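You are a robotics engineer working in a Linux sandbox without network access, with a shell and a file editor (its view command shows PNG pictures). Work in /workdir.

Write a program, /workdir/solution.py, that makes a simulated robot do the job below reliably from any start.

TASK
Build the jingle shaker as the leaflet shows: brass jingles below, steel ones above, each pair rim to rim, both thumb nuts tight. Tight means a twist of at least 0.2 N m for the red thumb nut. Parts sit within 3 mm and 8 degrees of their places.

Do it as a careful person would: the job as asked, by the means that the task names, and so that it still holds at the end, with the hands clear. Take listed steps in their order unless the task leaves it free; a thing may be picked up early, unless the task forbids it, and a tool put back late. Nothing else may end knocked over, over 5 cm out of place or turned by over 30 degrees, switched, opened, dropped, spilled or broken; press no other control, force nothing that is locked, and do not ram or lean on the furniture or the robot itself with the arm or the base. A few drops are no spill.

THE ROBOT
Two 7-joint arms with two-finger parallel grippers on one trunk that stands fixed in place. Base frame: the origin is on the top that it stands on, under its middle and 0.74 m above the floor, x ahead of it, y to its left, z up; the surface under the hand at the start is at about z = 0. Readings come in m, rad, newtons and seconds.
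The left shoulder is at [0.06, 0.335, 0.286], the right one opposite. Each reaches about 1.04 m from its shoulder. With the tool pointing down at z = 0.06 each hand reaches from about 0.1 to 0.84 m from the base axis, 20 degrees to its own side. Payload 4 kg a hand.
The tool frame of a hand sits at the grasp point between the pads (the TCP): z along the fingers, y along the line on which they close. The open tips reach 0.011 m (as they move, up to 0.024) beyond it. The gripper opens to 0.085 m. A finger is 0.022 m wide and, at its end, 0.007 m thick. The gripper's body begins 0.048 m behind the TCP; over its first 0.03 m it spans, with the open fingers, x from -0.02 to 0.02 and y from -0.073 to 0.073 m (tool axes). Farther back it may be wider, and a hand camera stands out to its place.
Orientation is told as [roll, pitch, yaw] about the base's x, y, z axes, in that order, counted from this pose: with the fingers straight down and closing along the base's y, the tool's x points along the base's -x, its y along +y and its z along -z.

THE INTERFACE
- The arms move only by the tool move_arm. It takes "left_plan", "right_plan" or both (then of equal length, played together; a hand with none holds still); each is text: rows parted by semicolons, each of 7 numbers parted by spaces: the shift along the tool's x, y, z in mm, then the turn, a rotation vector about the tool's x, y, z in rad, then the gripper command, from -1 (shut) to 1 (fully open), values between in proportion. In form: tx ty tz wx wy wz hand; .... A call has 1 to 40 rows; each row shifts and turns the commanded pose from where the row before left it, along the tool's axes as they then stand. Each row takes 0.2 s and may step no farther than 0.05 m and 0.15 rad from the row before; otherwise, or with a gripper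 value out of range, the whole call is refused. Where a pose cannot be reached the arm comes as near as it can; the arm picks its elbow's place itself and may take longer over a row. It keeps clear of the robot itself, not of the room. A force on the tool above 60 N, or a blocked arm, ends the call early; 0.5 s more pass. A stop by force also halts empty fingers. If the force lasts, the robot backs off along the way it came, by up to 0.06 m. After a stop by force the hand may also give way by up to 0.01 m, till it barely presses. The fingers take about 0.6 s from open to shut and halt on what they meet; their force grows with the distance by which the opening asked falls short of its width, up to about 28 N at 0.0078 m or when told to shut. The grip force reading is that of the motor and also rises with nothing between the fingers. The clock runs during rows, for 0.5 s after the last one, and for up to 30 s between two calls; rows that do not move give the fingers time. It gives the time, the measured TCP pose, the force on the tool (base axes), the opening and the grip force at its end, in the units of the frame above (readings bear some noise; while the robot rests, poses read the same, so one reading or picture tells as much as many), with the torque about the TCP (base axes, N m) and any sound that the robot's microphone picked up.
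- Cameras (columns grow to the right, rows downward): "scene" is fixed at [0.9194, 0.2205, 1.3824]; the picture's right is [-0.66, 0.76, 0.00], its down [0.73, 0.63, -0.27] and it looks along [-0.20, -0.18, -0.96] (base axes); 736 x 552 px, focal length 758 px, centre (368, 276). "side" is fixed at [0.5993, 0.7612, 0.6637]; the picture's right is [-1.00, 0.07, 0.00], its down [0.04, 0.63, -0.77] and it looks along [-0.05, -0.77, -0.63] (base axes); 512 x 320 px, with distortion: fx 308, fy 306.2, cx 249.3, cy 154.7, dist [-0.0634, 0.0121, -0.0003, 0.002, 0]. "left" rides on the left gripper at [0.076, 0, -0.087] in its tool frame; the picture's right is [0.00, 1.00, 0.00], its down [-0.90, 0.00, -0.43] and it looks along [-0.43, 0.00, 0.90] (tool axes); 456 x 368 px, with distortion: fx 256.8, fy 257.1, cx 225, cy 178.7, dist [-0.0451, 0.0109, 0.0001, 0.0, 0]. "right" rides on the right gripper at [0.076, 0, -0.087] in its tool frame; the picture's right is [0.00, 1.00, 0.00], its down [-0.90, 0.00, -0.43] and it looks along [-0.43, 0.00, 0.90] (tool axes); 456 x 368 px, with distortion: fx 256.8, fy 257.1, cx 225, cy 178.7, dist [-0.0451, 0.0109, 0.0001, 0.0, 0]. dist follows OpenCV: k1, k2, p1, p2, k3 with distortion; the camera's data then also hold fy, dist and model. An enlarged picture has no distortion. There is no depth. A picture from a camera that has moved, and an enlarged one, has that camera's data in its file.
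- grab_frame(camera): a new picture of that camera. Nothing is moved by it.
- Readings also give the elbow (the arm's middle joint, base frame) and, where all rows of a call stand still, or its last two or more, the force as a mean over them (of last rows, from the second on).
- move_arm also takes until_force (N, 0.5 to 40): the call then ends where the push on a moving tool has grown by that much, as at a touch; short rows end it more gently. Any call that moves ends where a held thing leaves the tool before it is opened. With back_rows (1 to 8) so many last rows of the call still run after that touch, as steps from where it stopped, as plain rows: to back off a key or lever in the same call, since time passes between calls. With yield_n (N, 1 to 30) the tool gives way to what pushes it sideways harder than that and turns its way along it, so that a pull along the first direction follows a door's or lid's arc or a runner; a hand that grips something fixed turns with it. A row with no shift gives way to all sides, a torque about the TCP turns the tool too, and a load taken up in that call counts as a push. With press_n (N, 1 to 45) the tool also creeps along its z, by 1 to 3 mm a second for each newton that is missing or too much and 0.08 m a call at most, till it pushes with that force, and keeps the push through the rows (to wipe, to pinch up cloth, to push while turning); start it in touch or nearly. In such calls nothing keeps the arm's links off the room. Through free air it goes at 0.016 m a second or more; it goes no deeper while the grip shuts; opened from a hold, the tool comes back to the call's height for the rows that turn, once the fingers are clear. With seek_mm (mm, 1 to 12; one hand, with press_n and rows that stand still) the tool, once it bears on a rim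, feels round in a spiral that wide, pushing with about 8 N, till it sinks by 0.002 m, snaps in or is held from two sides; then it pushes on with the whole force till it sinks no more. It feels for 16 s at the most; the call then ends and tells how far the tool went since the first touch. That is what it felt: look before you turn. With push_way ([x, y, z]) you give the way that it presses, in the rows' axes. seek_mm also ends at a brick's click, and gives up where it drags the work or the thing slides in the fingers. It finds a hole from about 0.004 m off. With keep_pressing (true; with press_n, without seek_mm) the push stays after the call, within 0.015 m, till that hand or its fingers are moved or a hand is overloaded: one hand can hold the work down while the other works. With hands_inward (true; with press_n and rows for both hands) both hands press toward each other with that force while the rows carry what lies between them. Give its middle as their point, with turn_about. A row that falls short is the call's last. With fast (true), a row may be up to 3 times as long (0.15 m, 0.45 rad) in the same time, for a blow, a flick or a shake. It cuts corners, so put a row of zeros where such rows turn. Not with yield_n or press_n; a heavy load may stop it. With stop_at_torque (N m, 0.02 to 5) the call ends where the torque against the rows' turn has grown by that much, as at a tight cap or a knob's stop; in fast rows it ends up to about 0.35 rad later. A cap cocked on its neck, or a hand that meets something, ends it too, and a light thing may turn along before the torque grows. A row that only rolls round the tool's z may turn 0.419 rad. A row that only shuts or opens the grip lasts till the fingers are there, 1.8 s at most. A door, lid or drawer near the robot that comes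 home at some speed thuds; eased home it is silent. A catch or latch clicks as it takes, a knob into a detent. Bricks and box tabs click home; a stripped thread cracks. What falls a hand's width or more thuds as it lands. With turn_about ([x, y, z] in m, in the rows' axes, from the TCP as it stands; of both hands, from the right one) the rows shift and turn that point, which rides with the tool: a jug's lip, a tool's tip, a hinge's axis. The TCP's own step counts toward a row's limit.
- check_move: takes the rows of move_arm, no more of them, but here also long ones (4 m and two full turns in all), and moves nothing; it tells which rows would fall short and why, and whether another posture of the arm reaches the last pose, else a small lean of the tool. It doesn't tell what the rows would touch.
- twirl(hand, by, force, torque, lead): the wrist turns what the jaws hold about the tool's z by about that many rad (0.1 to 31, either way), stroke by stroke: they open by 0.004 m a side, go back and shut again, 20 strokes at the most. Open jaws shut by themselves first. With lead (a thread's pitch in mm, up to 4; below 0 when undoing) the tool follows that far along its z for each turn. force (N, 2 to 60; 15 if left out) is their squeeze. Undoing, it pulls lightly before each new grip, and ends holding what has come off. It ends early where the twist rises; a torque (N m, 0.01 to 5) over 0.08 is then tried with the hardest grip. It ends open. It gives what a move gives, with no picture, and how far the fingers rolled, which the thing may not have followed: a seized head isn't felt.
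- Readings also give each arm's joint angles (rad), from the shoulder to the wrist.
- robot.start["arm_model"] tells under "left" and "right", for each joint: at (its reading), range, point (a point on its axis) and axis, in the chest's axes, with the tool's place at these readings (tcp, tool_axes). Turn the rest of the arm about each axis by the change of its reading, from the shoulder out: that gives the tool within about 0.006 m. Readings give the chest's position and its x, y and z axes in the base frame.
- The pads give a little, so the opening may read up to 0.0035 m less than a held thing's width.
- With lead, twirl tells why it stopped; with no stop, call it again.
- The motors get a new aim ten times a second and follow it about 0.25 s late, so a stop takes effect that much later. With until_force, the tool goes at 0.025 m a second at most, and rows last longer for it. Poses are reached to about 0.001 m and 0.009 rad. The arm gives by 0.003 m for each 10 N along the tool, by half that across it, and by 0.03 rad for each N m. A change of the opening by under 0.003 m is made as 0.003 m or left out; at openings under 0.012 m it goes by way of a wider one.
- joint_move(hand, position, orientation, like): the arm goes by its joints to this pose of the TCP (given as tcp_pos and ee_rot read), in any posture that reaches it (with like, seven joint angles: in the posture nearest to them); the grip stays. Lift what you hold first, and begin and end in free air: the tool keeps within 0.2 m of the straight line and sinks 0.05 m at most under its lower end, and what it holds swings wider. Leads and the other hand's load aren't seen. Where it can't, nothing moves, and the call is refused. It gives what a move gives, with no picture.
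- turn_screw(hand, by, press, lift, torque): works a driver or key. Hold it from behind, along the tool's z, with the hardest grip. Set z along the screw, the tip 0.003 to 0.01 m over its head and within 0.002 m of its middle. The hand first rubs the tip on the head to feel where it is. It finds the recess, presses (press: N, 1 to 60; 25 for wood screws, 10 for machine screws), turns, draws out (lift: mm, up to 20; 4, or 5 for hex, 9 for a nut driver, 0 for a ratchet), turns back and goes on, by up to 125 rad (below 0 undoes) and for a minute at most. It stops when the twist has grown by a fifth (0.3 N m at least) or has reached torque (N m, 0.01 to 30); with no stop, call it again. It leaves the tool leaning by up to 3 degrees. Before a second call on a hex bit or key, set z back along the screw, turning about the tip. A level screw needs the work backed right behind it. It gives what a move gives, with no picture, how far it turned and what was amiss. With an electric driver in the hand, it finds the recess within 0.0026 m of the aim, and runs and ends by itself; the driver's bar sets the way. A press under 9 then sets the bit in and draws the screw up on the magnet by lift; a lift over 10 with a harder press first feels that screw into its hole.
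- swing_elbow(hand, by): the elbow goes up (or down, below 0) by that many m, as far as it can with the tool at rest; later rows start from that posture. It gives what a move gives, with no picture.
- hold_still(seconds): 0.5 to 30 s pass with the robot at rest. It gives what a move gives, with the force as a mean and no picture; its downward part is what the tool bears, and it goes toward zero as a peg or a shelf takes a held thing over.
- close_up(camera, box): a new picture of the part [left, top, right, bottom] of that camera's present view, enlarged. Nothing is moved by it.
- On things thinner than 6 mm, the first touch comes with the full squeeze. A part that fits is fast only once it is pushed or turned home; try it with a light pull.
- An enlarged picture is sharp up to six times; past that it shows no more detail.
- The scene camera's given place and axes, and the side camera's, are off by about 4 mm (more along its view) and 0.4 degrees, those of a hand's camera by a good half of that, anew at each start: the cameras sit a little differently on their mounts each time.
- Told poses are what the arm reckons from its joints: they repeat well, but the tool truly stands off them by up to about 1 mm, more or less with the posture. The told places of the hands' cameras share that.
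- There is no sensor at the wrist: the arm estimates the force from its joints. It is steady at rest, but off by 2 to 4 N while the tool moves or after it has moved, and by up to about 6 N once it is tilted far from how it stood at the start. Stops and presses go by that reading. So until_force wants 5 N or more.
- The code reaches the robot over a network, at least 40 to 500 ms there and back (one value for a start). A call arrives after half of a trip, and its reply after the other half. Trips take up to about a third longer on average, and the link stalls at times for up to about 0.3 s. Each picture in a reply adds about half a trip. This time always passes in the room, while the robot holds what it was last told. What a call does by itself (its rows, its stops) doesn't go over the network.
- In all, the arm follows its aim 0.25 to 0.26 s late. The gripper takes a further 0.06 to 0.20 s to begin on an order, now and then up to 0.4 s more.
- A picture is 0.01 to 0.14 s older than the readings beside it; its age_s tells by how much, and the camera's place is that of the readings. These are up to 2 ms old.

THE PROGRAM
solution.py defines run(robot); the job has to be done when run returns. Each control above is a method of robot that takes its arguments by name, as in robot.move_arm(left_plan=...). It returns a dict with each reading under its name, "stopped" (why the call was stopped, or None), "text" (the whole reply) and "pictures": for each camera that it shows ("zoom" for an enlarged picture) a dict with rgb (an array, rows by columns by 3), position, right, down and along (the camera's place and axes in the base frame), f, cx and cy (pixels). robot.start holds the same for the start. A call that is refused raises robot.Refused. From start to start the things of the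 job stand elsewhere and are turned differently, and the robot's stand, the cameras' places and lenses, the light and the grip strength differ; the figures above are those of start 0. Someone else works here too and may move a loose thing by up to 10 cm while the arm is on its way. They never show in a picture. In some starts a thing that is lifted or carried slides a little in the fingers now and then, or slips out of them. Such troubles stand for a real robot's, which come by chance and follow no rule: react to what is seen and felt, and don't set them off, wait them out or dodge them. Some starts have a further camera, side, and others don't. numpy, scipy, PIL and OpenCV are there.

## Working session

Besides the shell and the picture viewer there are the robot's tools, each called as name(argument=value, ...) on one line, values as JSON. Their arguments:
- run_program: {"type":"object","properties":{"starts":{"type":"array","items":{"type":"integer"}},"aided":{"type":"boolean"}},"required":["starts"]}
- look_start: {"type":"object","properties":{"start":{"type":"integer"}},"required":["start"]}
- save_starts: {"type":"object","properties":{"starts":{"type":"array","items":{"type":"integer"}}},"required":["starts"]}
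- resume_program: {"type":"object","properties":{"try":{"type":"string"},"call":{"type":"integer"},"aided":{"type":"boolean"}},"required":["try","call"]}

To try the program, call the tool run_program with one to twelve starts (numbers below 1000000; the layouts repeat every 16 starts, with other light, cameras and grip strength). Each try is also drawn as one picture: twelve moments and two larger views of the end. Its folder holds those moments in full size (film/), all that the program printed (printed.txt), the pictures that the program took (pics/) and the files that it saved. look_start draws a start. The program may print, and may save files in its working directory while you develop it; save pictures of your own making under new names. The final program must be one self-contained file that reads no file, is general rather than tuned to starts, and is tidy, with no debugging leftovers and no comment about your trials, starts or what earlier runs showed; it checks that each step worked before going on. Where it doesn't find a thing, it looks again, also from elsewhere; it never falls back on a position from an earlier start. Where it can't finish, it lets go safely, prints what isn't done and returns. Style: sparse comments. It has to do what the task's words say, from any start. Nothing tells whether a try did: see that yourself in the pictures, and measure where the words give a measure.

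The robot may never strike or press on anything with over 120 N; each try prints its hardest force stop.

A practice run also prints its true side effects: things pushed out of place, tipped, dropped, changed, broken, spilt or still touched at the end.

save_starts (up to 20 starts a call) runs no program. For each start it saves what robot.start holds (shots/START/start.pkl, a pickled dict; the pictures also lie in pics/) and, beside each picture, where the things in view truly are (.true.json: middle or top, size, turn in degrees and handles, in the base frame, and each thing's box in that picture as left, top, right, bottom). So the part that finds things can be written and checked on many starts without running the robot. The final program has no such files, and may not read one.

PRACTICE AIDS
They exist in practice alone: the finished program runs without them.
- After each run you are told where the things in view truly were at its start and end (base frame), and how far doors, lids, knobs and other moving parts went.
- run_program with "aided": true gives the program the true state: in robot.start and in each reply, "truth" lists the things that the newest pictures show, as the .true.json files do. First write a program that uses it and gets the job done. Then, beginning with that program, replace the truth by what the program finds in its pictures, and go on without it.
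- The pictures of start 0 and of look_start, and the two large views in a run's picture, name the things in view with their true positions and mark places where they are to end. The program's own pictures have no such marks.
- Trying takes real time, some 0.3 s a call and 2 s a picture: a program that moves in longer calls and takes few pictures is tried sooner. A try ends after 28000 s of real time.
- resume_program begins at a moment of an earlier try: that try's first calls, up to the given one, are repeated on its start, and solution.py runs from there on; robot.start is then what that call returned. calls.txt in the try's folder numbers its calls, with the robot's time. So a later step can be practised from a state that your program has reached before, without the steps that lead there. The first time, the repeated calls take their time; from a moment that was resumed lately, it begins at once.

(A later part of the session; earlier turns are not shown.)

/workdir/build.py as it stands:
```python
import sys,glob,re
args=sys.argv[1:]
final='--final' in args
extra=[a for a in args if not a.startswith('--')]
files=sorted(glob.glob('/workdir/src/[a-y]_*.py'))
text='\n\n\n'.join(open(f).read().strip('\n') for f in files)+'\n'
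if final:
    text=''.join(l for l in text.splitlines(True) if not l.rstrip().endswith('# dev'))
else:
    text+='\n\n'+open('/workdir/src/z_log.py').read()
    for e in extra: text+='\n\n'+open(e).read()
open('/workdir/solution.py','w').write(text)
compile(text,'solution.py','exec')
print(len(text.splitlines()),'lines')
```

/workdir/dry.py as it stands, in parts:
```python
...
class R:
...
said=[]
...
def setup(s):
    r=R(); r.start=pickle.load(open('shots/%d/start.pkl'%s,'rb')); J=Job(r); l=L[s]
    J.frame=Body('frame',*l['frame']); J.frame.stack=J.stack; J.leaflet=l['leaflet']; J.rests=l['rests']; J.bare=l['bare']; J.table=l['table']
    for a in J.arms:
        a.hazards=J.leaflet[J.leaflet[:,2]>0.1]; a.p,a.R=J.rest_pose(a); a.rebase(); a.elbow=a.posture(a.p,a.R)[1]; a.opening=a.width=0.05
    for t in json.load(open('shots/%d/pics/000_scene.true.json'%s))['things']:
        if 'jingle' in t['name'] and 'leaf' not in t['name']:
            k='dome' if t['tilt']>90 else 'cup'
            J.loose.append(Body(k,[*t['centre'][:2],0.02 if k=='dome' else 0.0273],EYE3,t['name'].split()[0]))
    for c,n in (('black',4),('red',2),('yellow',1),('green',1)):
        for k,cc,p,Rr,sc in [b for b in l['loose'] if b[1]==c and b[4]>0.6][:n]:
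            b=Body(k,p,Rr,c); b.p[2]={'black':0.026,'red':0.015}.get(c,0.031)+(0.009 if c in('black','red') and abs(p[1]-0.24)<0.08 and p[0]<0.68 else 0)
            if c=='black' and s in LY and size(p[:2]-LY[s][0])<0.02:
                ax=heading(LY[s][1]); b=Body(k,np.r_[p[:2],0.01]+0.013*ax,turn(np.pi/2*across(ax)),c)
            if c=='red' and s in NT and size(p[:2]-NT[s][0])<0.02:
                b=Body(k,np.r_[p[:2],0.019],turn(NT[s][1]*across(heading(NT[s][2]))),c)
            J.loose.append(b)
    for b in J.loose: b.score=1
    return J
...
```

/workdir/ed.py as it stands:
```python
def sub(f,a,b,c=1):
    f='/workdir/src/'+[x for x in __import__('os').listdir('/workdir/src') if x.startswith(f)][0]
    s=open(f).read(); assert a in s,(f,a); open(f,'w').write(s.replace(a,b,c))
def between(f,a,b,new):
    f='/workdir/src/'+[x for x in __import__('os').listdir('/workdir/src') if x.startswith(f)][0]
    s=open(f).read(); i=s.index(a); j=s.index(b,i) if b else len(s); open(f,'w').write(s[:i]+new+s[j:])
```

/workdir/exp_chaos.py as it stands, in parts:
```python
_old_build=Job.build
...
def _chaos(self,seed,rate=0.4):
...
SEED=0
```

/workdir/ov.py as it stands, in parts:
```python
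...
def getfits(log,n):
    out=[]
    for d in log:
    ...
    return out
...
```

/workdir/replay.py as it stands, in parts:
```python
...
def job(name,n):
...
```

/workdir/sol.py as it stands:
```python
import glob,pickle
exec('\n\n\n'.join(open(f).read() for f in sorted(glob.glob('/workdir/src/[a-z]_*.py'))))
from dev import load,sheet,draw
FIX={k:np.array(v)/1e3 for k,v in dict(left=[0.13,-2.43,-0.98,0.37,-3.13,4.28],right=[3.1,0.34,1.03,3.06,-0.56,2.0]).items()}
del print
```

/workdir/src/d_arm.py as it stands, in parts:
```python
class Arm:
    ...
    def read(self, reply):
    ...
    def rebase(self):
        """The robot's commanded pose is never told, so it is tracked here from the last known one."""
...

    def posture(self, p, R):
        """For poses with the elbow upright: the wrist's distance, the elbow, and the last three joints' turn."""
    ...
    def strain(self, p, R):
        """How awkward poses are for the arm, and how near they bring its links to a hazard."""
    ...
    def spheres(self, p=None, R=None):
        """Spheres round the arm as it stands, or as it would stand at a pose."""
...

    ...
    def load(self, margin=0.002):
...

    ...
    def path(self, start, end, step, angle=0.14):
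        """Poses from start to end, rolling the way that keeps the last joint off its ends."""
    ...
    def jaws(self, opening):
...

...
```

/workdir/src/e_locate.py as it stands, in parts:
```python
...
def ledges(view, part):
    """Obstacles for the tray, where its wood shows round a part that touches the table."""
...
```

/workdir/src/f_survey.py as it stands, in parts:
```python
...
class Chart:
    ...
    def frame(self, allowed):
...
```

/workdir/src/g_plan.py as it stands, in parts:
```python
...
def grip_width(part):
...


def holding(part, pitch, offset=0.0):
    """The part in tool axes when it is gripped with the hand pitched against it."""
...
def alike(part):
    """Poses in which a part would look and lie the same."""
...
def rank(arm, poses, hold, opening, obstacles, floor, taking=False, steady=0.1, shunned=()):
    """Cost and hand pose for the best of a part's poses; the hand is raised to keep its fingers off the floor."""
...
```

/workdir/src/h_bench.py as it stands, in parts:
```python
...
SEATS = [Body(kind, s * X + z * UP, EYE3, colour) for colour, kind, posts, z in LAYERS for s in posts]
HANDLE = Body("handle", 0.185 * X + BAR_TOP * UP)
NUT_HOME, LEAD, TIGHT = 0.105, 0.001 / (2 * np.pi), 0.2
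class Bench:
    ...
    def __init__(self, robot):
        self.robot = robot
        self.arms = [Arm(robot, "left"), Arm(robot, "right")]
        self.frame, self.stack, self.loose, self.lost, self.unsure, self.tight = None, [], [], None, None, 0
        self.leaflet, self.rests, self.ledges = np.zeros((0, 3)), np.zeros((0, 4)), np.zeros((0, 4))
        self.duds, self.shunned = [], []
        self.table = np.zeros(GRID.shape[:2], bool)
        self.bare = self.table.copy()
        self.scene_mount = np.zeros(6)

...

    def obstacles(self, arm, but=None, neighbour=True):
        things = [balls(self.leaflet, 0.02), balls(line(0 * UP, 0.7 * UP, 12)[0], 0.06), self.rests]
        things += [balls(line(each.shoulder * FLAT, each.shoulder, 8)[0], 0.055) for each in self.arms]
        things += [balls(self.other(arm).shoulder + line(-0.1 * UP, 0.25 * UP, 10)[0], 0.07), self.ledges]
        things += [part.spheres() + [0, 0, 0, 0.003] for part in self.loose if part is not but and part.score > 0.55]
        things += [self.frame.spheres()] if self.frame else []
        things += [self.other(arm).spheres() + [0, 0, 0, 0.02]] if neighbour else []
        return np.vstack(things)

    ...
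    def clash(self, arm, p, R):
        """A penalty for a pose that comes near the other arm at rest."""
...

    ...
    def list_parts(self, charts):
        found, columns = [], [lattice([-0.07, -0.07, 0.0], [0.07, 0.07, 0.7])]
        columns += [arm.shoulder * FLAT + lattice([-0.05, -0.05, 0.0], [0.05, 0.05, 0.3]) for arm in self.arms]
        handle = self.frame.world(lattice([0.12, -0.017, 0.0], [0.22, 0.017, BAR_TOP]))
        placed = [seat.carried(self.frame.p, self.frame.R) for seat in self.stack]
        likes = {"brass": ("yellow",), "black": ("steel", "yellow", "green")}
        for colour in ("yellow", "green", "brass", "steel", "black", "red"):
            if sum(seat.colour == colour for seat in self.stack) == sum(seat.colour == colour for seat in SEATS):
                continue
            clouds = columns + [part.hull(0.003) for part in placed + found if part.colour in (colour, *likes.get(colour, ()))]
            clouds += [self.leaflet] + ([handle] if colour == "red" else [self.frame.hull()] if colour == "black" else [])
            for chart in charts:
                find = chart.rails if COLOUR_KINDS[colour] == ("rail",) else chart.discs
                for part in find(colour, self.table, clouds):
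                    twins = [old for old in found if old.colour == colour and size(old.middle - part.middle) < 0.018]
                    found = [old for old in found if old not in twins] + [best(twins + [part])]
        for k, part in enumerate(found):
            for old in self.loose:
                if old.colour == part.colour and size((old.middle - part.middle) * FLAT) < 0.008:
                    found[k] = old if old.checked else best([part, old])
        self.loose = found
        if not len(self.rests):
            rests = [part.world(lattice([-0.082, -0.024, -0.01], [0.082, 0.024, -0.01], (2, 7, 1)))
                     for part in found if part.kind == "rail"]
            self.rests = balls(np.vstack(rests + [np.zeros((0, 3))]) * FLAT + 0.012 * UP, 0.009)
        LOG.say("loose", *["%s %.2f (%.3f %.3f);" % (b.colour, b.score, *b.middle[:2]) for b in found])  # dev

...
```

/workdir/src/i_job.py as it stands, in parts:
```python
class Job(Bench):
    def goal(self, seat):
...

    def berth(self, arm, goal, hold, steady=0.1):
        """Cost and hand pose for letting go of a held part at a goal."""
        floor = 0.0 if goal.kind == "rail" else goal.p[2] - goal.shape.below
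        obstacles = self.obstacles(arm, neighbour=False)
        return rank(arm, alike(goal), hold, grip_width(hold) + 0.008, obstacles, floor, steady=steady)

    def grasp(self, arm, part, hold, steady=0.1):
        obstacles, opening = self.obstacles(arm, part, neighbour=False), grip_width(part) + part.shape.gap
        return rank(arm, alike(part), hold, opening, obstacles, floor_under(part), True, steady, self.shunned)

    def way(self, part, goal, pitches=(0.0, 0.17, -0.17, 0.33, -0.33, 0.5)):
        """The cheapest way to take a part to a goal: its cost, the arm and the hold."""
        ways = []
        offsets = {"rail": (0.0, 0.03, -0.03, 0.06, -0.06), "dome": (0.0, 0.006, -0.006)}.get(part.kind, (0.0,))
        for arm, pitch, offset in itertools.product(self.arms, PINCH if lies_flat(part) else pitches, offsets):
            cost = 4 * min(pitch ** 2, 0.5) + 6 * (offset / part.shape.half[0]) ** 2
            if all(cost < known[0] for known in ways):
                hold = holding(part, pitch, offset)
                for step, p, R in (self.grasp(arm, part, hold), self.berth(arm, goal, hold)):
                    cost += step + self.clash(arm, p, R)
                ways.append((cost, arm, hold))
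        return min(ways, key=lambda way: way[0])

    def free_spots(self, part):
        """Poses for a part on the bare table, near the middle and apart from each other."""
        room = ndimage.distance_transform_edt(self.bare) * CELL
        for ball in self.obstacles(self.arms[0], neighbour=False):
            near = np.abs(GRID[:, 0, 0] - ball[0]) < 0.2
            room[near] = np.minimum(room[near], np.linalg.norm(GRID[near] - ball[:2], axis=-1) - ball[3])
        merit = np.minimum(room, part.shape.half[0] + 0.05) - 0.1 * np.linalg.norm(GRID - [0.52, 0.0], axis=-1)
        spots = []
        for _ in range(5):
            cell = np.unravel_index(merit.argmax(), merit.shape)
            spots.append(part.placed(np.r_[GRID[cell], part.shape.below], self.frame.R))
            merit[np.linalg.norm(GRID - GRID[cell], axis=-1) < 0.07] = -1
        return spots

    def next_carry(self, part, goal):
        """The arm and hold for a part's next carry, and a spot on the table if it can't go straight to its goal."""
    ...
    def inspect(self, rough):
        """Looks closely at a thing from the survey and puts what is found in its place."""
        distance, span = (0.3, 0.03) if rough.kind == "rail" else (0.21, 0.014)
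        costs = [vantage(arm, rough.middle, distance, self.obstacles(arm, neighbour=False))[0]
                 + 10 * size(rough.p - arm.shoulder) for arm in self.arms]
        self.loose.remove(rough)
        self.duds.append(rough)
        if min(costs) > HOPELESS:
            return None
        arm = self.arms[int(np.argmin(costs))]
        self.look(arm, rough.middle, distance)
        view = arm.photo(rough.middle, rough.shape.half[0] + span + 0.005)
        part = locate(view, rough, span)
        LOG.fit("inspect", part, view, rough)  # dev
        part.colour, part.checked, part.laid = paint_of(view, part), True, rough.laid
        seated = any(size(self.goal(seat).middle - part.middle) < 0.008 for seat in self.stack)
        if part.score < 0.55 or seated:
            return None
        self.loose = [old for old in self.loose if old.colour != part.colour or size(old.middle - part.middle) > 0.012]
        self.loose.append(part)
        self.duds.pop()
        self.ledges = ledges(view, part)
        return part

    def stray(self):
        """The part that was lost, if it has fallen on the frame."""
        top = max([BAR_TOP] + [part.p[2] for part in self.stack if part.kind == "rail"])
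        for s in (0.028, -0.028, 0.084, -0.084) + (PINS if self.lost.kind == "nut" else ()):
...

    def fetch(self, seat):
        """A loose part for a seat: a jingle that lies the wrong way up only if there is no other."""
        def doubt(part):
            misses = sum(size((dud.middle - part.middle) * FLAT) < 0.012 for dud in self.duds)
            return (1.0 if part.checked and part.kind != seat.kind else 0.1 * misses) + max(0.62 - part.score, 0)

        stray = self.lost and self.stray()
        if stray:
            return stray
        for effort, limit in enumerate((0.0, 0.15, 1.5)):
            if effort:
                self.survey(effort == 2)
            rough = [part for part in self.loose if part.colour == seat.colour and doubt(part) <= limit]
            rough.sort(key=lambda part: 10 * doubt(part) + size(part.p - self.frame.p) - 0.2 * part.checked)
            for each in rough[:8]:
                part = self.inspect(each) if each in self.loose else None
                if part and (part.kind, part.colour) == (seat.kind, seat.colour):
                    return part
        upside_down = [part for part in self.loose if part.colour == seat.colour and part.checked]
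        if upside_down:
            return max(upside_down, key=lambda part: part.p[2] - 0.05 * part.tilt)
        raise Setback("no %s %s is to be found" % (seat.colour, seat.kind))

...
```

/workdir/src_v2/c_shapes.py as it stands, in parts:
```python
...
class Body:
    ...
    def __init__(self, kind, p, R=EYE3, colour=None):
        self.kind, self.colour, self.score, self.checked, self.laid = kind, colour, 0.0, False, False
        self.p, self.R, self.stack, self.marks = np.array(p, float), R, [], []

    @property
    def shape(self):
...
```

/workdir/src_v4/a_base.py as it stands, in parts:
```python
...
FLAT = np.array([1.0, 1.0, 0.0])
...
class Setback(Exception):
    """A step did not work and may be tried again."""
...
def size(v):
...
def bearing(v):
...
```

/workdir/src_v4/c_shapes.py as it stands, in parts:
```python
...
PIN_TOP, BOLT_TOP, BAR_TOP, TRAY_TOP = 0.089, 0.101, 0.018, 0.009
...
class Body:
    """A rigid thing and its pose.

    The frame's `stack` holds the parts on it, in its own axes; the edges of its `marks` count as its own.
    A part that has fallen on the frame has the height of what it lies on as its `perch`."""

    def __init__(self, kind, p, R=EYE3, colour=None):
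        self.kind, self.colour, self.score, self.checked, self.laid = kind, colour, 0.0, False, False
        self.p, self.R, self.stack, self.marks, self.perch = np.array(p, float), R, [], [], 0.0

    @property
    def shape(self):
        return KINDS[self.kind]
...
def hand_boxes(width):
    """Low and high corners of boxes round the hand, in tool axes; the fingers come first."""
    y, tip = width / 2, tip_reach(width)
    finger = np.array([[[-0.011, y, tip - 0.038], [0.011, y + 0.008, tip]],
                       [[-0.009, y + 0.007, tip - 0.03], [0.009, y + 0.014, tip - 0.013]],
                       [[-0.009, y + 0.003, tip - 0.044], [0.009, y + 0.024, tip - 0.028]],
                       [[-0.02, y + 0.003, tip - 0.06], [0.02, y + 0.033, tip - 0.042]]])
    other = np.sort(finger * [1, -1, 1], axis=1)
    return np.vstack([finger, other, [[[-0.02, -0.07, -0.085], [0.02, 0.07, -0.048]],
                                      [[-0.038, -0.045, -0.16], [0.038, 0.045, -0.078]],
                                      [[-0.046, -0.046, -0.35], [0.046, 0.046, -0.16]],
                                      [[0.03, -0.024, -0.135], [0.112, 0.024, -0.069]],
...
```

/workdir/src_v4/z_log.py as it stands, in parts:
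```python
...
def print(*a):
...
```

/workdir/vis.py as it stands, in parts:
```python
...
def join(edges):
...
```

```bash
cd /workdir && n=$(grep -n "met something at the handle" runs/022_start27/log.txt | head -1 | cut -d: -f1); sed -n "$n,$((n+32))p" runs/022_start27/log.txt | sed -e 's/Tz.* w / w /' | cut -c1-160 | grep -v "^  travel"; python ov.py 22.27 "[182,183,184]" 3 1.4 raw
```

```text
Setback: the fingers met something at the handle
    r 1251.7 [ 0.6913 -0.0795  0.1382] e [ 1.   0.1 -0.5] [-4  0 -4] F [-0.7 -0.3 -0.2]  w 0.0543 0.0 q [ 0.5  0.9  0.1  1.   0.1  1.1 -0.6] ed 6 gap 30  
    r 1255.0 [ 0.4701 -0.42    0.3902] e [0.1 0.  0.2] [0 2 0] F [-1.   0.2 -0.5]  w 0.0543 0.0 q [-0.1  0.3  0.1  1.3 -0.   1.6  0. ] ed 8 gap 49  
survey False (0.9315769672393799, array([ 0.51 , -0.055,  0.   ]), -0.138185307179586) True
loose
stances [(1.0, 'left', 'nut'), (1.0, 'right', 'nut'), (1.3, 'left', 'nut')]
    l 1265.2 [ 0.536  -0.0832  0.1971] e [-0.4 -0.8 -0.6] [-1  1 -3] F [-1.6  0.5 -0.3]  w 0.0557 0.1 q [ 0.7  0.9 -0.1  0.9  0.1  1.4  0. ] ed 18 gap 104  
    l 1266.3 [ 0.5362 -0.0829  0.1975] e [-0.2 -0.5 -0.2] [-2  1 -2] F [-1.6  0.4 -0.2]  w 0.0557 0.0 q [ 0.7  0.9 -0.1  0.9  0.1  1.4  0. ] ed 18 gap 104  
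  FIT sight_frame #184 frame None score 0.91 [510.3 -55.8  -0. ] d [ 0.   0.4 -0. ] tilt 0.0 yaw -7.38
stances [(0.8, 'left', 'nut'), (1.0, 'right', 'nut'), (1.1, 'left', 'nut')]
    l 1270.4 [0.4715 0.4196 0.3909] e [ 1.5 -0.4  0.9] [ 0  0 -9] F [-0.4  1.   0.1]  w 0.0557 0.0 q [-0.1  0.3  0.2  1.3 -0.1  1.6  0.1] ed 15 gap 143  
    r 1273.7 [ 0.6182 -0.0762  0.1469] e [-0.1  0.3 -0.3] [-5  4 -2] F [ 0.7 -0.6 -0.9]  w 0.0395 0.1 q [ 0.3  0.8  0.1  1.2 -0.6  1.2 -1.4] ed 18 gap 38  
    r 1274.8 [ 0.6183 -0.0762  0.1469] e [-0.   0.3 -0.3] [-4  2 -3] F [ 0.4 -0.9 -0.4]  w 0.0395 0.0 q [ 0.3  0.8  0.1  1.2 -0.6  1.1 -1.4] ed 18 gap 38  
  FIT nut #185 nut red score 0.91 [617.6 -69.9 105.1] d [ 0.2 -0.2  0.1] tilt 0.2 
    r 1276.4 [ 0.6183 -0.0762  0.1353] e [-0.2  0.5 -0. ] [-2  2 -3] F [-0.8 -0.7  2.7]  w 0.0395 0.0 q [ 0.3  0.8  0.1  1.2 -0.6  1.1 -1.4] ed 17 gap 38  
    r 1278.3 [ 0.6185 -0.0766  0.1174] e [0.  0.1 0.1] [-3  4 -2] F [ 0.  -0.9  2.8]  w 0.0395 0.0 q [ 0.3  0.9  0.1  1.2 -0.6  1.1 -1.4] ed 17 gap 37  
    r 1280.0 [ 0.6185 -0.0766  0.1176] e [0.  0.1 0.3] [-2  2 -3] F [-0.6 -1.1  4. ]  w 0.0269 25.2 q [ 0.3  0.9  0.1  1.2 -0.6  1.1 -1.4] ed 17 gap 37  
    l 1283.5 [ 0.4035 -0.0421  0.1532] e [ 0.3 -0.1 -0.6] [2 1 0] F [ 0.9  0.5 -0.4]  w 0.0389 0.1 q [ 0.7  0.6 -0.2  1.5  0.1  1.  -0. ] ed 33 gap 124  
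    l 1284.6 [ 0.4037 -0.0421  0.1534] e [ 0.5 -0.1 -0.4] [2 1 2] F [0.8 0.2 0. ]  w 0.0389 0.1 q [ 0.7  0.6 -0.2  1.5  0.1  1.  -0. ] ed 33 gap 124  
  FIT nut #186 nut red score 0.96 [402.9 -42.6 110.3] d [-0.2 -0.7  0.1] tilt 0.2 
    l 1286.2 [ 0.4037 -0.0428  0.1417] e [ 0.8 -0.2 -0.2] [2 1 0] F [-0.4  0.6  1.1]  w 0.0389 0.0 q [ 0.7  0.6 -0.2  1.5  0.1  1.  -0. ] ed 34 gap 122  
    l 1288.0 [ 0.4038 -0.0427  0.1237] e [ 0.9 -0.1 -0.2] [2 1 2] F [-0.7  1.8  2.3]  w 0.0389 0.2 q [ 0.7  0.7 -0.2  1.6  0.1  0.9 -0. ] ed 34 gap 120  
    l 1289.4 [ 0.4035 -0.0427  0.1237] e [ 0.6 -0.1 -0.2] [ 2 -5  0] F [-0.9  1.3  0.6]  w 0.0356 0.0 q [ 0.9  0.6  0.1  1.6 -0.1  0.9 -0.2] ed 13 gap 116  
    l 1291.3 [ 0.4034 -0.0429  0.1237] e [ 0.5 -0.3 -0.2] [ 3 -2 -5] F [ 0.1 -0.2  0.6]  w 0.0269 24.9 q [ 0.5  0.7 -0.5  1.5  0.4  1.   0.2] ed 84 gap 124  
    l 1293.4 [ 0.4034 -0.0428  0.1237] e [ 0.5 -0.2 -0.1] [-1 -5 -2] F [-0.9  0.9  0.3]  w 0.0364 0.1 q [ 1.1  0.7  0.4  1.6 -0.3  1.  -0.5] ed 62 gap 110  
    l 1295.9 [ 0.4038 -0.0426  0.1233] e [ 0.9  0.  -0.5] [ 4 -3 -2] F [-2.2  1.7 -2. ]  w 0.0269 24.4 q [ 0.4  0.8 -0.8  1.5  0.6  1.1  0.4] ed 139 gap 125  
    l 1298.5 [ 0.4036 -0.0433  0.1235] e [ 0.7 -0.7  0. ] [-2 -3 -3] F [1.  0.4 0.8]  w 0.0361 0.1 q [ 1.2  0.7  0.7  1.6 -0.5  1.  -0.7] ed 110 gap 103  
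    l 1302.3 [ 0.4037 -0.0429  0.1236] e [ 0.8 -0.3  0.1] [ 0 -2  1] F [-1.1  0.4 -0.4]  w 0.0269 24.6 q [ 0.3  0.9 -1.1  1.5  0.9  1.2  0.6] ed 202 gap 126  
```

View /tmp/a.png

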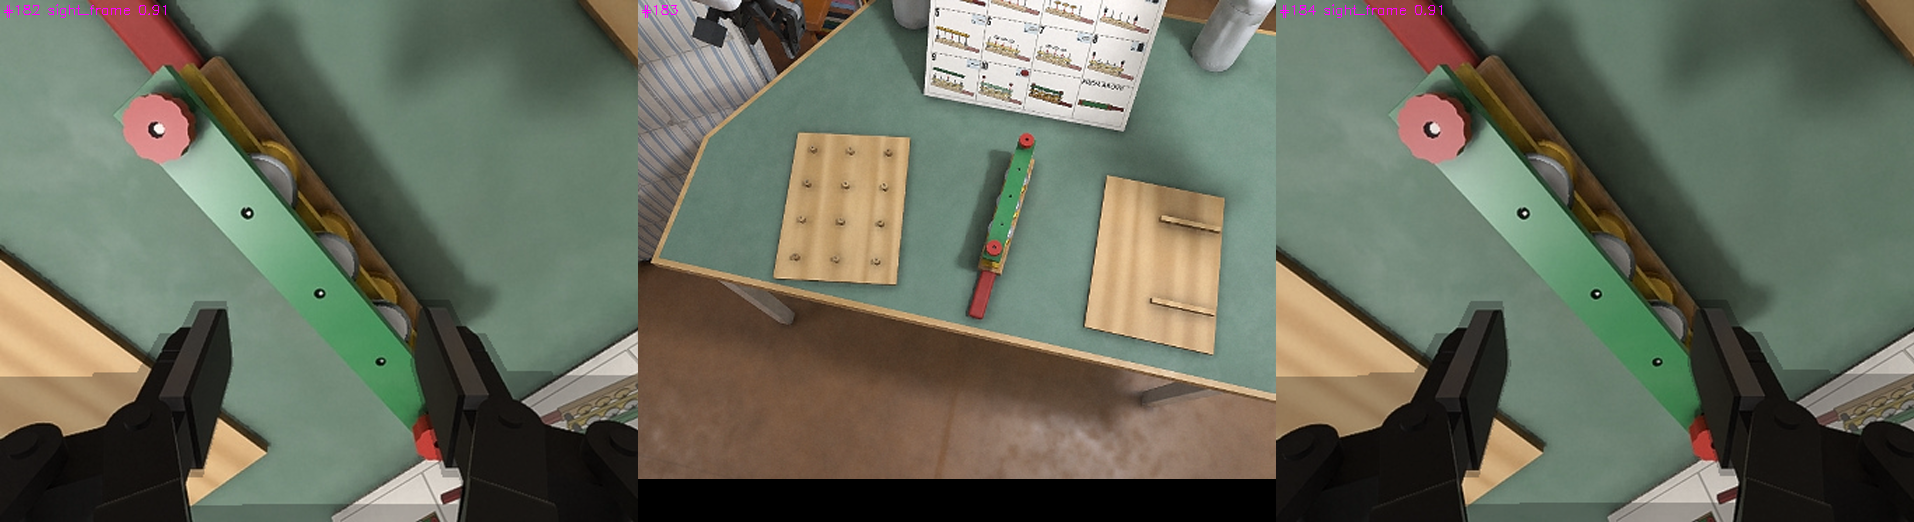

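```bash
cd /workdir && cat > /tmp/e.py <<'E'
import sys; sys.path.insert(0,'/workdir')
from ed import *
sub('h_','0.185 * X + BAR_TOP','0.194 * X + BAR_TOP')
sub('c_','[[-0.038, -0.045, -0.16], [0.038, 0.045, -0.078]]','[[-0.043, -0.045, -0.16], [0.043, 0.045, -0.078]]')
sub('h_','''        self.leaflet, self.rests, self.ledges = np.zeros((0, 3)), np.zeros((0, 4)), np.zeros((0, 4))
        self.duds, self.shunned = [], []
''','''        self.leaflet, self.rests, self.duds, self.shunned = np.zeros((0, 3)), np.zeros((0, 4)), [], []
''')
sub('h_',', 0.07), self.ledges]',', 0.07)]')
sub('h_','''for part in self.loose if part is not but and part.score > 0.55]''','''for part in self.likely() if part is not but]''')
sub('h_','''    def obstacles(self''','''    def lacking(self, colour):
        return sum(seat.colour == colour for seat in SEATS[len(self.stack):])

    def likely(self):
        """The best of the loose things, of each colour no more than there can be."""
        ranked = sorted(self.loose, key=lambda part: -part.score - part.checked)
        return [part for k, part in enumerate(ranked)
                if part.score > 0.55 and sum(each.colour == part.colour for each in ranked[:k]) < self.lacking(part.colour)]

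    def obstacles(self''')
sub('h_','''if sum(seat.colour == colour for seat in self.stack) == sum(seat.colour == colour for seat in SEATS):''','''if not self.lacking(colour):''')
sub('c_','''    A part that has fallen on the frame has the height of what it lies on as its `perch`."""''','''    A loose part's `ledges` are the obstacles seen round it; one that has fallen on the frame lies on a `perch`."""''')
sub('c_','''        self.p, self.R, self.stack, self.marks, self.perch = np.array(p, float), R, [], [], 0.0
''','''        self.p, self.R, self.stack, self.marks = np.array(p, float), R, [], []
        self.perch, self.ledges = 0.0, np.zeros((0, 4))
''')
sub('i_','''        self.ledges = ledges(view, part)
''','''        part.ledges = ledges(view, part)
''')
sub('i_','''        obstacles, opening = self.obstacles(arm, part, neighbour=False), grip_width(part) + part.shape.gap
''','''        obstacles = np.vstack([self.obstacles(arm, part, neighbour=False), part.ledges])
        opening = grip_width(part) + part.shape.gap
''')
sub('i_','for ball in self.obstacles(self.arms[0], neighbour=False):','for ball in self.obstacles(self.arms[0], part, neighbour=False):')
sub('i_','''                    return part
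        upside_down = [part for part in self.loose if part.colour == seat.colour and part.checked]
        if upside_down:
            return max(upside_down, key=lambda part: part.p[2] - 0.05 * part.tilt)
''','''                    return part
            upside_down = [part for part in self.loose if part.colour == seat.colour and part.checked]
            if len(upside_down) >= (1 if effort == 2 else self.lacking(seat.colour)):
                return max(upside_down, key=lambda part: part.p[2] - 0.05 * part.tilt - 0.01 * self.fumbles(part))
''')
sub('i_','''10 * doubt(part) + size(part.p - self.frame.p) - 0.2 * part.checked)''','''10 * doubt(part) + size(part.p - self.frame.p) - 0.2 * part.checked + self.fumbles(part))''')
sub('i_','''    def fetch(self''','''    def fumbles(self, part):
        return sum(size((p - part.middle) * FLAT) < 0.025 for p, _ in self.shunned)

    def fetch(self''')
E
python /tmp/e.py; python build.py; time python dry.py "[10,11,12,0,8,4]"; cat exp_chaos.py
```

```text
1824 lines
10 cal [0.1 0.1 0.1 0.3 0.  0.3] c:r0.5p0.33 c:r0.7p0.33 c:r4.1p0.33 d:r0.2p0.17 d:r0.1p0.17 d:r1.1p0.33 s:l0.0 s:l0.1 r:r0.1 c:r0.1 c:r0.0 c:r0.2p0.17 d:r0.1 d:r0.0 d:r0.0 - - r:r10.5 n:r0.2p0.17 n:r0.0 [(0.3, 'right', 'nut'), (8.0, 'right', 'handle')] t9
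11 cal [0.2 0.  0.2 0.3 0.6 0.5] c:r1.1p0.17 c:r1.1p0.17 c:r1.3p0.17 d:r0.9p0.17 d:r1.0p0.17 d:r1.2p0.17 s:l0.1p0.17 s:(141)l2.2p1.57>(278)l19.7p1.00>l0.2p0.17 r:l0.1 c:r0.6p0.17 c:r0.8p0.17 c:r1.0p0.17 d:l0.5p0.33 d:r1.1 d:r1.3p0.17 s:l0.0 s:l0.1p0.17 r:l0.1 n:l0.0 n:l1.2p0.33 [(1.5, 'left', 'nut'), (4.9, 'left', 'handle')] t19
12 cal [1.  0.3 1.  0.2 0.  0.3] c:r0.0 c:r0.0 c:r0.0 d:r0.0 d:r0.0 d:r0.0 s:r0.1 s:l0.0 r:l0.4 c:r0.0 c:r0.0 c:r0.0 d:r0.1p0.17 d:r0.1p0.17 d:r0.0 s:l0.5p0.33 s:l0.0 r:l0.4 n:r0.5p0.33 n:(18)r3.4p0.55>r0.0 [(0.9, 'left', 'nut'), (0.2, 'right', 'handle')] t7
0 cal [0.1 0.  0.1 0.1 0.1 0.1] c:r0.1 c:r0.1 c:r0.1 d:r0.1 d:r0.0 d:r0.0 s:l0.0 s:l0.2p0.17 r:l0.0 c:r0.0 c:r0.0 c:r0.0 d:r0.0 d:r0.0 d:r0.0 s:l0.0 s:(179)l2.0p1.57>(116)r10.8p0.55>r0.0 r:l0.0 n:l0.0 n:r0.4p0.17 [(0.1, 'right', 'nut'), (0.1, 'left', 'handle')] t17
8 cal [0.1 0.  0.1 0.1 0.1 0.1] c:r0.1 c:r0.0 c:r0.0 d:r0.0 d:r0.0 d:r0.0 s:l0.0 s:(293)l2.3p1.57>(189)l12.8p1.15>r0.1p0.17 r:l0.1 c:r0.0 c:r0.0 c:r0.0 d:r0.0 d:r0.0 d:r0.0 s:l0.0 s:l0.1p0.17 r:l0.0 n:l0.0 n:r0.1p0.17 [(0.1, 'right', 'nut'), (0.7, 'left', 'handle')] t15
4 cal [0.3 0.3 0.3 0.1 0.  0.1] c:r0.2p0.17 c:r0.1 c:r0.0 d:r0.0 d:r0.0 d:r0.0 s:l0.0 s:l0.1p0.17 r:l0.1 c:r0.0 c:r0.0 c:r0.0 d:r0.0 d:r0.0 d:r0.0 s:l0.0 s:(171)l2.4p1.57>(74)l14.8p0.55>r0.0 r:l0.1 n:l0.0 n:r0.0 [(0.3, 'right', 'nut'), (6.7, 'left', 'handle')] t16
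_old_build=Job.build
def _odd(self):
    self.persist(self.prepare)
    def lay():
        part=self.fetch(SEATS[18]); spot=self.free_spots(part)[0]
        ways=[]
        for a in np.arange(12)*np.pi/6:
            g=spot.placed(spot.p*FLAT+0.0135*UP,turn(-np.pi/2*heading(a))); ways.append((self.way(part,g,(0.7,-0.55,1.0)),g))
        (c,arm,hold),g=min(ways,key=lambda w:w[0][0]); print('NOTE lay',c)
        self.pick(arm,part,hold); self.put_down(arm,g); self.loose[-1].laid=False
    self.persist(lay,tries=2)
    todo={8,17}; old=Job.sight
    def sight(self,arm,seat):
        n=len(self.stack)
        if n in todo:
            todo.discard(n)
            g=self.goal(seat.placed(np.array([0.0,0.07 if n==8 else 0.035,0.125])*[1,np.sign(self.frame.R[1,1]),1],turn(UP*(1.0 if n==8 else 0.35))))
            _,p,R=self.berth(arm,g,arm.held); self.make_room(arm,p,R); self.travel(arm,p,R)
            print('NOTE DROP',g.p); self.lost=g; self.let_go(arm); raise Setback('dropped on purpose')
        return old(self,arm,seat)
    Job.sight=sight; Job.prepare=lambda s:None; Job.tighten=lambda *a:None
    _old_build(self)

def _chaos(self,seed,rate=0.4):
    rng=np.random.default_rng(seed); old=Arm.play; count={}
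    def play(arm,poses,touch=False,**o):
        n=len(self.stack)
        if arm.held and len(poses)>9 and not touch and not o and count.get(n,0)<1 and rng.random()<(0.9 if arm.held.kind in('rail','nut') else rate):
            count[n]=1; poses=poses[:40]; k=int(rng.integers(1,len(poses))); poses=poses[:k+3]
            key=arm.name+'_plan'; rows=arm.rows(poses)[key].split(';')
            rows=[r if i<k else r.rsplit(' ',1)[0]+' %.3f'%((arm.width+0.012)/0.0425-1) for i,r in enumerate(rows)]
            reply=arm.robot.move_arm(**{key:';'.join(rows)}); arm.read(reply); arm.rebase()
            print('NOTE DROP',arm.held.kind,np.round(arm.p,3),np.round((arm.p-self.frame.p)@self.frame.R,3))
            arm.jaws(0.0); raise Setback('dropped on purpose')
        return old(arm,poses,touch,**o)
    Arm.play=play; Job.tighten=lambda *a:None
    _old_build(self)
def _build(self):
    x=self.robot.start['left_tcp_pos'][:2]
    for k,v in enumerate([(0.4372,0.1421),(0.4895,0.2364),(0.4419,0.1277),(0.4325,0.1545),(0.4382,0.1394),(0.4479,0.1039),(0.4523,0.0836)]):
        if size(np.array(x)-v)<0.0003: return _chaos(self,k+SEED)
    if size(np.array(x)-(0.4281,0.1669))<0.0003: return _odd(self)
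    _old_build(self)
Job.build=_build
SEED=0
real	1m23.273s
user	1m23.140s
sys	0m0.315s
```

```bash
cd /workdir && cat > /tmp/e.py <<'E'
import sys; sys.path.insert(0,'/workdir')
from ed import *
sub('i_','def berth(self, arm, goal, hold, steady=0.1):','def berth(self, arm, goal, hold, steady=0.1, but=None):')
sub('i_','''        obstacles = self.obstacles(arm, neighbour=False)
        return rank(arm, alike(goal)''','''        obstacles = self.obstacles(arm, but, neighbour=False)
        return rank(arm, alike(goal)''')
sub('i_','self.berth(arm, goal, hold)):','self.berth(arm, goal, hold, but=part)):')
E
python /tmp/e.py; python dry.py "[11,0,8,4]"; cat > /tmp/m.py <<'E'
import sys; sys.path.insert(0,'/workdir')
from replay import *
log=load('22.58'); part=getfits(log,146)[0]; J,seat=job('22.58',146); J.loose=[part]
arm=J.arms[1]
for off in (0,0.03,0.06,0.08):
  for pitch in (0,0.1,0.17,0.33):
    r=[]
    for o in (off,-off):
        hold=holding(part,pitch,o); c,p,R=J.grasp(arm,part,hold); w=p-0.31*R[:,2]
        r.append('%5.1f berth %.1f clash %.1f col %.3f d %.3f'%(c,J.berth(arm,J.goal(seat),hold)[0],J.clash(arm,p,R),size((w-J.arms[0].shoulder)*FLAT),arm.posture(p,R)[0]))
    print(off,pitch,r)
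print(J.way(part,J.goal(seat)))
E
python /tmp/m.py
```

```text
11 cal [0.2 0.  0.2 0.3 0.6 0.5] c:r1.1p0.17 c:r1.1p0.17 c:r1.3p0.17 d:r0.9p0.17 d:r1.0p0.17 d:r1.2p0.17 s:l0.1p0.17 s:(141)l2.2p1.57>(278)l15.3p1.00>l0.2p0.17 r:l0.1 c:r0.6p0.17 c:r0.8p0.17 c:r1.0p0.17 d:l0.5p0.33 d:r1.1 d:r1.3p0.17 s:l0.0 s:l0.1p0.17 r:l0.1 n:l0.0 n:l1.2p0.33 [(1.5, 'left', 'nut'), (4.9, 'left', 'handle')] t17
0 cal [0.1 0.  0.1 0.1 0.1 0.1] c:r0.1 c:r0.1 c:r0.1 d:r0.1 d:r0.0 d:r0.0 s:l0.0 s:l0.2p0.17 r:l0.0 c:r0.0 c:r0.0 c:r0.0 d:r0.0 d:r0.0 d:r0.0 s:l0.0 s:(179)l2.0p1.57>(116)r7.1p1.00>r0.1p0.17 r:l0.0 n:l0.0 n:r0.4p0.17 [(0.1, 'right', 'nut'), (0.1, 'left', 'handle')] t15
8 cal [0.1 0.  0.1 0.1 0.1 0.1] c:r0.1 c:r0.0 c:r0.0 d:r0.0 d:r0.0 d:r0.0 s:l0.0 s:(293)l2.3p1.57>(189)r6.4p1.00>r0.1p0.17 r:l0.1 c:r0.0 c:r0.0 c:r0.0 d:r0.0 d:r0.0 d:r0.0 s:l0.0 s:l0.1p0.17 r:l0.0 n:l0.0 n:r0.1p0.17 [(0.1, 'right', 'nut'), (0.7, 'left', 'handle')] t16
4 cal [0.3 0.3 0.3 0.1 0.  0.1] c:r0.2p0.17 c:r0.1 c:r0.0 d:r0.0 d:r0.0 d:r0.0 s:l0.0 s:l0.1p0.17 r:l0.1 c:r0.0 c:r0.0 c:r0.0 d:r0.0 d:r0.0 d:r0.0 s:l0.0 s:(171)l2.4p1.57>(74)l12.5p1.00>l0.1p0.17 r:l0.1 n:l0.0 n:r0.0 [(0.3, 'right', 'nut'), (6.7, 'left', 'handle')] t16
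0 0 [' 98.1 berth 0.0 clash 1.2 col 0.115 d 0.634', ' 98.1 berth 0.0 clash 1.2 col 0.115 d 0.634']
0 0.1 ['103.4 berth 0.0 clash 1.0 col 0.129 d 0.662', '103.4 berth 0.0 clash 1.0 col 0.129 d 0.662']
0 0.17 [' 93.8 berth 0.0 clash 0.8 col 0.142 d 0.681', ' 93.8 berth 0.0 clash 0.8 col 0.142 d 0.681']
0 0.33 ['137.7 berth 0.0 clash 1.1 col 0.131 d 0.547', '137.7 berth 0.0 clash 1.1 col 0.131 d 0.547']
0.03 0 [' 24.8 berth 0.0 clash 1.0 col 0.127 d 0.660', ' 86.2 berth 0.0 clash 1.0 col 0.127 d 0.660']
0.03 0.1 [' 39.8 berth 0.0 clash 1.3 col 0.114 d 0.632', ' 94.2 berth 0.0 clash 0.8 col 0.146 d 0.688']
0.03 0.17 [' 41.9 berth 0.0 clash 1.3 col 0.110 d 0.613', '133.6 berth 0.0 clash 1.1 col 0.121 d 0.564']
0.03 0.33 ['100.3 berth 0.0 clash 1.1 col 0.117 d 0.570', '130.9 berth 0.0 clash 1.1 col 0.150 d 0.524']
0.06 0 ['  4.7 berth 0.0 clash 0.6 col 0.145 d 0.686', ' 85.8 berth 0.0 clash 0.8 col 0.145 d 0.686']
0.06 0.1 [' 19.6 berth 0.0 clash 1.0 col 0.126 d 0.657', '112.8 berth 0.0 clash 1.0 col 0.125 d 0.559']
0.06 0.17 [' 31.7 berth 0.0 clash 1.2 col 0.116 d 0.638', ' 95.0 berth 0.0 clash 0.9 col 0.137 d 0.541']
0.06 0.33 [' 39.7 berth 0.0 clash 1.2 col 0.110 d 0.595', ' 51.5 berth 0.3 clash 0.8 col 0.171 d 0.501']
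0.08 0 [' 19.0 berth 0.2 clash 0.4 col 0.158 d 0.703', ' 61.6 berth 0.0 clash 0.8 col 0.119 d 0.569']
0.08 0.1 ['  4.1 berth 0.0 clash 0.8 col 0.137 d 0.675', ' 53.3 berth 0.0 clash 0.8 col 0.135 d 0.543']
0.08 0.17 [' 23.2 berth 0.0 clash 1.0 col 0.125 d 0.655', ' 53.3 berth 0.0 clash 0.8 col 0.149 d 0.525']
0.08 0.33 [' 37.7 berth 0.0 clash 1.2 col 0.110 d 0.611', ' 35.0 berth 0.8 clash 0.8 col 0.187 d 0.487']
(np.float64(6.796035496052651), <sol.Arm object at 0x7f9a2ea03ed0>, <sol.Body object at 0x7f9a2d5989f0>)
```

```bash
cd /workdir && cat > /tmp/m.py <<'E'
import sys; sys.path.insert(0,'/workdir')
from dry import *
def info(J,arm,c,p,R):
    d,elbow,twist,bend,roll=arm.posture(p,R)
    gap=cdist(arm.spheres(p,R)[10:30,:3],arm.hazards).min()-0.048
    return 'c %.1f strain %.1f clash %.1f p %s zdir %.0f d %.2f tw %.1f bend %.1f roll %.1f gap %.0f'%(c,arm.strain(p,R),J.clash(arm,p,R),np.round(p,2),np.degrees(bearing(R[:,2])),d,twist,bend,roll,gap*1000)
for s in eval(sys.argv[1]):
    J=setup(s); b=[b for b in J.loose if b.kind=='spacer' and b.tilt>1][0]
    n=7 if s in (8,11) else 16; J.stack+=SEATS[:n]; seat=SEATS[n]
    J.loose=[x for x in J.loose if x is b or x.colour!='black' or n==7]
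    print(s,[tuple(np.round(x.p[:2],2).tolist()) for x in J.free_spots(b)])
    for _ in range(3):
        said.clear(); arm,hold,spot=J.next_carry(b,J.goal(seat))
        if spot is None: break
        print('  ',arm.name,'pitch %.2f'%(np.pi-hold.tilt),'%.1f %.1f'%(said[1][1],said[1][2]),'\n     grasp',info(J,arm,*J.grasp(arm,b,hold)),'\n     berth',info(J,arm,*J.berth(arm,spot,hold,but=b)))
        J.loose.remove(b); b=spot; b.laid=True; J.loose.append(b)
E
python /tmp/m.py "[11,4,0,1,2,8,14]"
```

```text
11 [(0.53, 0.03), (0.46, 0.04), (0.39, 0.04), (0.5, -0.14), (0.43, -0.14)]
   left pitch 1.57 2.5 12.9 
     grasp c 0.1 strain 0.0 clash 0.0 p [0.62 0.08 0.03] zdir 86 d 0.62 tw 0.0 bend 1.0 roll -1.2 gap 110 
     berth c 0.4 strain 0.3 clash 0.0 p [0.53 0.02 0.03] zdir 60 d 0.56 tw 0.0 bend 0.8 roll -1.5 gap 106
   left pitch 0.55 12.9 0.1 
     grasp c 11.6 strain 2.4 clash 0.0 p [0.54 0.04 0.03] zdir -129 d 0.66 tw -0.8 bend 1.6 roll -2.1 gap 122 
     berth c 0.0 strain 0.0 clash 0.0 p [0.47 0.04 0.03] zdir 172 d 0.65 tw -0.2 bend 1.5 roll 0.3 gap 95
4 [(0.51, -0.01), (0.51, 0.06), (0.45, 0.03), (0.39, -0.01), (0.58, 0.08)]
   left pitch 1.57 2.4 12.5 
     grasp c 0.2 strain 0.0 clash 0.0 p [0.72 0.28 0.03] zdir -174 d 0.67 tw -0.0 bend 1.1 roll 0.2 gap 176 
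     berth c 0.1 strain 0.0 clash 0.0 p [0.58 0.08 0.03] zdir 90 d 0.58 tw 0.0 bend 0.9 roll -1.1 gap 157
   left pitch 1.00 12.5 0.3 
     grasp c 0.8 strain 0.0 clash 0.0 p [0.58 0.1  0.03] zdir -90 d 0.53 tw -0.9 bend 0.8 roll 1.0 gap 176 
     berth c 9.7 strain 9.4 clash 0.0 p [0.59 0.1  0.03] zdir -132 d 0.71 tw -0.8 bend 1.8 roll -2.3 gap 174
0 [(0.56, 0.04), (0.48, 0.09), (0.62, 0.0), (0.45, -0.1), (0.63, 0.07)]
   left pitch 1.57 2.0 7.1 
     grasp c 0.0 strain 0.0 clash 0.0 p [0.7  0.31 0.03] zdir -174 d 0.64 tw -0.0 bend 1.1 roll 0.1 gap 78 
     berth c 0.0 strain 0.0 clash 0.0 p [0.63 0.07 0.03] zdir 150 d 0.63 tw 0.0 bend 1.0 roll -0.1 gap 70
   right pitch 1.00 7.1 0.2 
     grasp c 1.1 strain 0.1 clash 0.0 p [0.61 0.08 0.03] zdir -30 d 0.64 tw -0.7 bend 1.0 roll 1.4 gap 46 
     berth c 4.0 strain 3.8 clash 0.0 p [0.63 0.06 0.03] zdir 116 d 0.71 tw 1.0 bend 1.5 roll 2.1 gap 65
1 [(0.55, -0.07), (0.48, 0.09), (0.48, -0.1), (0.62, -0.05), (0.41, 0.06)]
   left pitch 1.57 2.5 8.9 
     grasp c 0.0 strain 0.0 clash 0.0 p [0.69 0.3  0.03] zdir -180 d 0.63 tw -0.0 bend 1.0 roll 0.1 gap 79 
     berth c 0.5 strain 0.0 clash 0.0 p [ 0.61 -0.05  0.03] zdir 30 d 0.65 tw 0.3 bend 1.0 roll -0.2 gap 40
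   right pitch 0.55 8.8 0.0 
     grasp c 7.6 strain 5.6 clash 0.0 p [ 0.62 -0.06  0.02] zdir 120 d 0.70 tw 0.9 bend 1.7 roll 2.2 gap 80 
     berth c 0.0 strain 0.0 clash 0.0 p [ 0.49 -0.09  0.03] zdir -161 d 0.65 tw 0.1 bend 1.6 roll -0.1 gap 60
2 [(0.58, -0.0), (0.58, -0.07), (0.41, -0.02), (0.41, 0.06), (0.64, -0.03)]
   left pitch 1.57 2.5 7.0 
     grasp c 0.0 strain 0.0 clash 0.0 p [0.71 0.33 0.03] zdir -169 d 0.66 tw -0.0 bend 1.1 roll 0.2 gap 139 
     berth c 0.5 strain 0.1 clash 0.0 p [ 0.58 -0.07  0.03] zdir 60 d 0.66 tw 0.0 bend 1.1 roll -1.4 gap 90
   left pitch 1.00 7.0 0.1 
     grasp c 0.8 strain 0.0 clash 0.0 p [ 0.59 -0.06  0.03] zdir -120 d 0.66 tw -0.6 bend 1.2 roll 1.2 gap 111 
     berth c 4.1 strain 3.9 clash 0.0 p [ 0.59 -0.06  0.03] zdir -118 d 0.68 tw -1.0 bend 1.4 roll -2.2 gap 119
8 [(0.54, 0.06), (0.48, 0.08), (0.61, 0.04), (0.48, -0.1), (0.41, -0.09)]
   left pitch 1.57 2.7 8.4 
     grasp c 0.3 strain 0.1 clash 0.0 p [0.53 0.17 0.03] zdir 80 d 0.50 tw 0.0 bend 0.7 roll -1.4 gap 71 
     berth c 0.5 strain 0.3 clash 0.0 p [0.61 0.04 0.03] zdir -120 d 0.63 tw -0.0 bend 1.0 roll 1.5 gap 49
   left pitch 1.00 8.4 0.1 
     grasp c 0.8 strain 0.0 clash 0.0 p [0.62 0.05 0.03] zdir -120 d 0.66 tw -0.6 bend 1.3 roll 1.0 gap 58 
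     berth c 5.6 strain 5.4 clash 0.0 p [0.62 0.05 0.03] zdir -120 d 0.70 tw -0.9 bend 1.6 roll -2.2 gap 59
14 [(0.54, -0.06), (0.47, -0.07), (0.61, -0.05), (0.49, 0.11), (0.52, -0.13)]
   left pitch 1.57 2.5 9.5 
     grasp c 0.0 strain 0.0 clash 0.0 p [0.68 0.28 0.03] zdir -169 d 0.63 tw -0.0 bend 1.0 roll 0.3 gap 111 
     berth c 0.5 strain 0.0 clash 0.0 p [ 0.6  -0.05  0.03] zdir 30 d 0.64 tw 0.3 bend 1.0 roll -0.2 gap 68
   right pitch 0.55 9.4 0.0 
     grasp c 8.2 strain 6.2 clash 0.0 p [ 0.62 -0.07  0.02] zdir 120 d 0.70 tw 0.9 bend 1.6 roll 2.3 gap 46 
     berth c 0.1 strain 0.0 clash 0.0 p [ 0.48 -0.08  0.03] zdir 160 d 0.60 tw 0.4 bend 1.3 roll -0.5 gap 44
```

```bash
cd /workdir && python - <<'E'
s=open('exp_chaos.py').read()
a=s.index('def _chaos'); b=s.index('def _build')
s=s[:a]+'''def _chaos(self,seed,rate=0.4):
    rng=np.random.default_rng(seed); old=Arm.glide; count={}
    def glide(arm,poses):
        n=len(self.stack)
        if arm.held and len(poses)>9 and count.get(n,0)<1 and rng.random()<(0.9 if arm.held.kind in('rail','nut') else rate):
            count[n]=1; k=int(rng.integers(1,len(poses)))
            if k>6: old(arm,poses[:k-3]); poses=poses[k-3:]; k=3
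            poses=poses[:k+3]
            key=arm.name+'_plan'; rows=arm.rows(poses)[key].split(';')
            rows=[r if i<k else r.rsplit(' ',1)[0]+' %.3f'%((arm.width+0.012)/0.0425-1) for i,r in enumerate(rows)]
            reply=arm.robot.move_arm(**{key:';'.join(rows)}); arm.read(reply); arm.rebase()
            print('NOTE DROP',arm.held.kind,np.round(arm.p,3),np.round((arm.p-self.frame.p)@self.frame.R,3))
            arm.jaws(0.0); raise Setback('dropped on purpose')
        return old(arm,poses)
    Arm.glide=glide; Job.tighten=lambda *a:None
    _old_build(self)
'''+s[b:].replace('SEED=0','SEED=10')
s=s.replace("x=self.robot.start['left_tcp_pos'][:2]","x=self.robot.start['left_tcp_pos'][:2]; y=self.robot.start['right_tcp_pos'][:2]")
import pickle
K=[tuple(pickle.load(open('shots/%d/start.pkl'%k,'rb'))[h+'_tcp_pos'][i] for h in ('left','right') for i in (0,1)) for k in (0,1,2,3,5,12,6,7,9,13,15)]
a=s.index('    for k,v in enumerate([(0.4372'); b=s.index("    _old_build(self)\nJob.build")
s=s[:a]+'''    for k,v in enumerate(%s):
        if size(np.r_[x,y]-v)<0.0006: return _chaos(self,k+SEED)
'''%K+s[b:]
open('exp_chaos.py','w').write(s)
E
tail -9 exp_chaos.py | cut -c1-200; python build.py exp_chaos.py
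```

```text
    Arm.glide=glide; Job.tighten=lambda *a:None
    _old_build(self)
def _build(self):
    x=self.robot.start['left_tcp_pos'][:2]; y=self.robot.start['right_tcp_pos'][:2]
    for k,v in enumerate([(0.4372, 0.1421, 0.436, -0.1456), (0.4895, 0.2364, 0.4845, -0.2475), (0.4325, 0.1545, 0.4316, -0.1594), (0.4382, 0.1394, 0.4664, -0.2799), (0.4419, 0.1277, 0.4891, -0.2367), 
        if size(np.r_[x,y]-v)<0.0006: return _chaos(self,k+SEED)
    _old_build(self)
Job.build=_build
SEED=10
1872 lines
```

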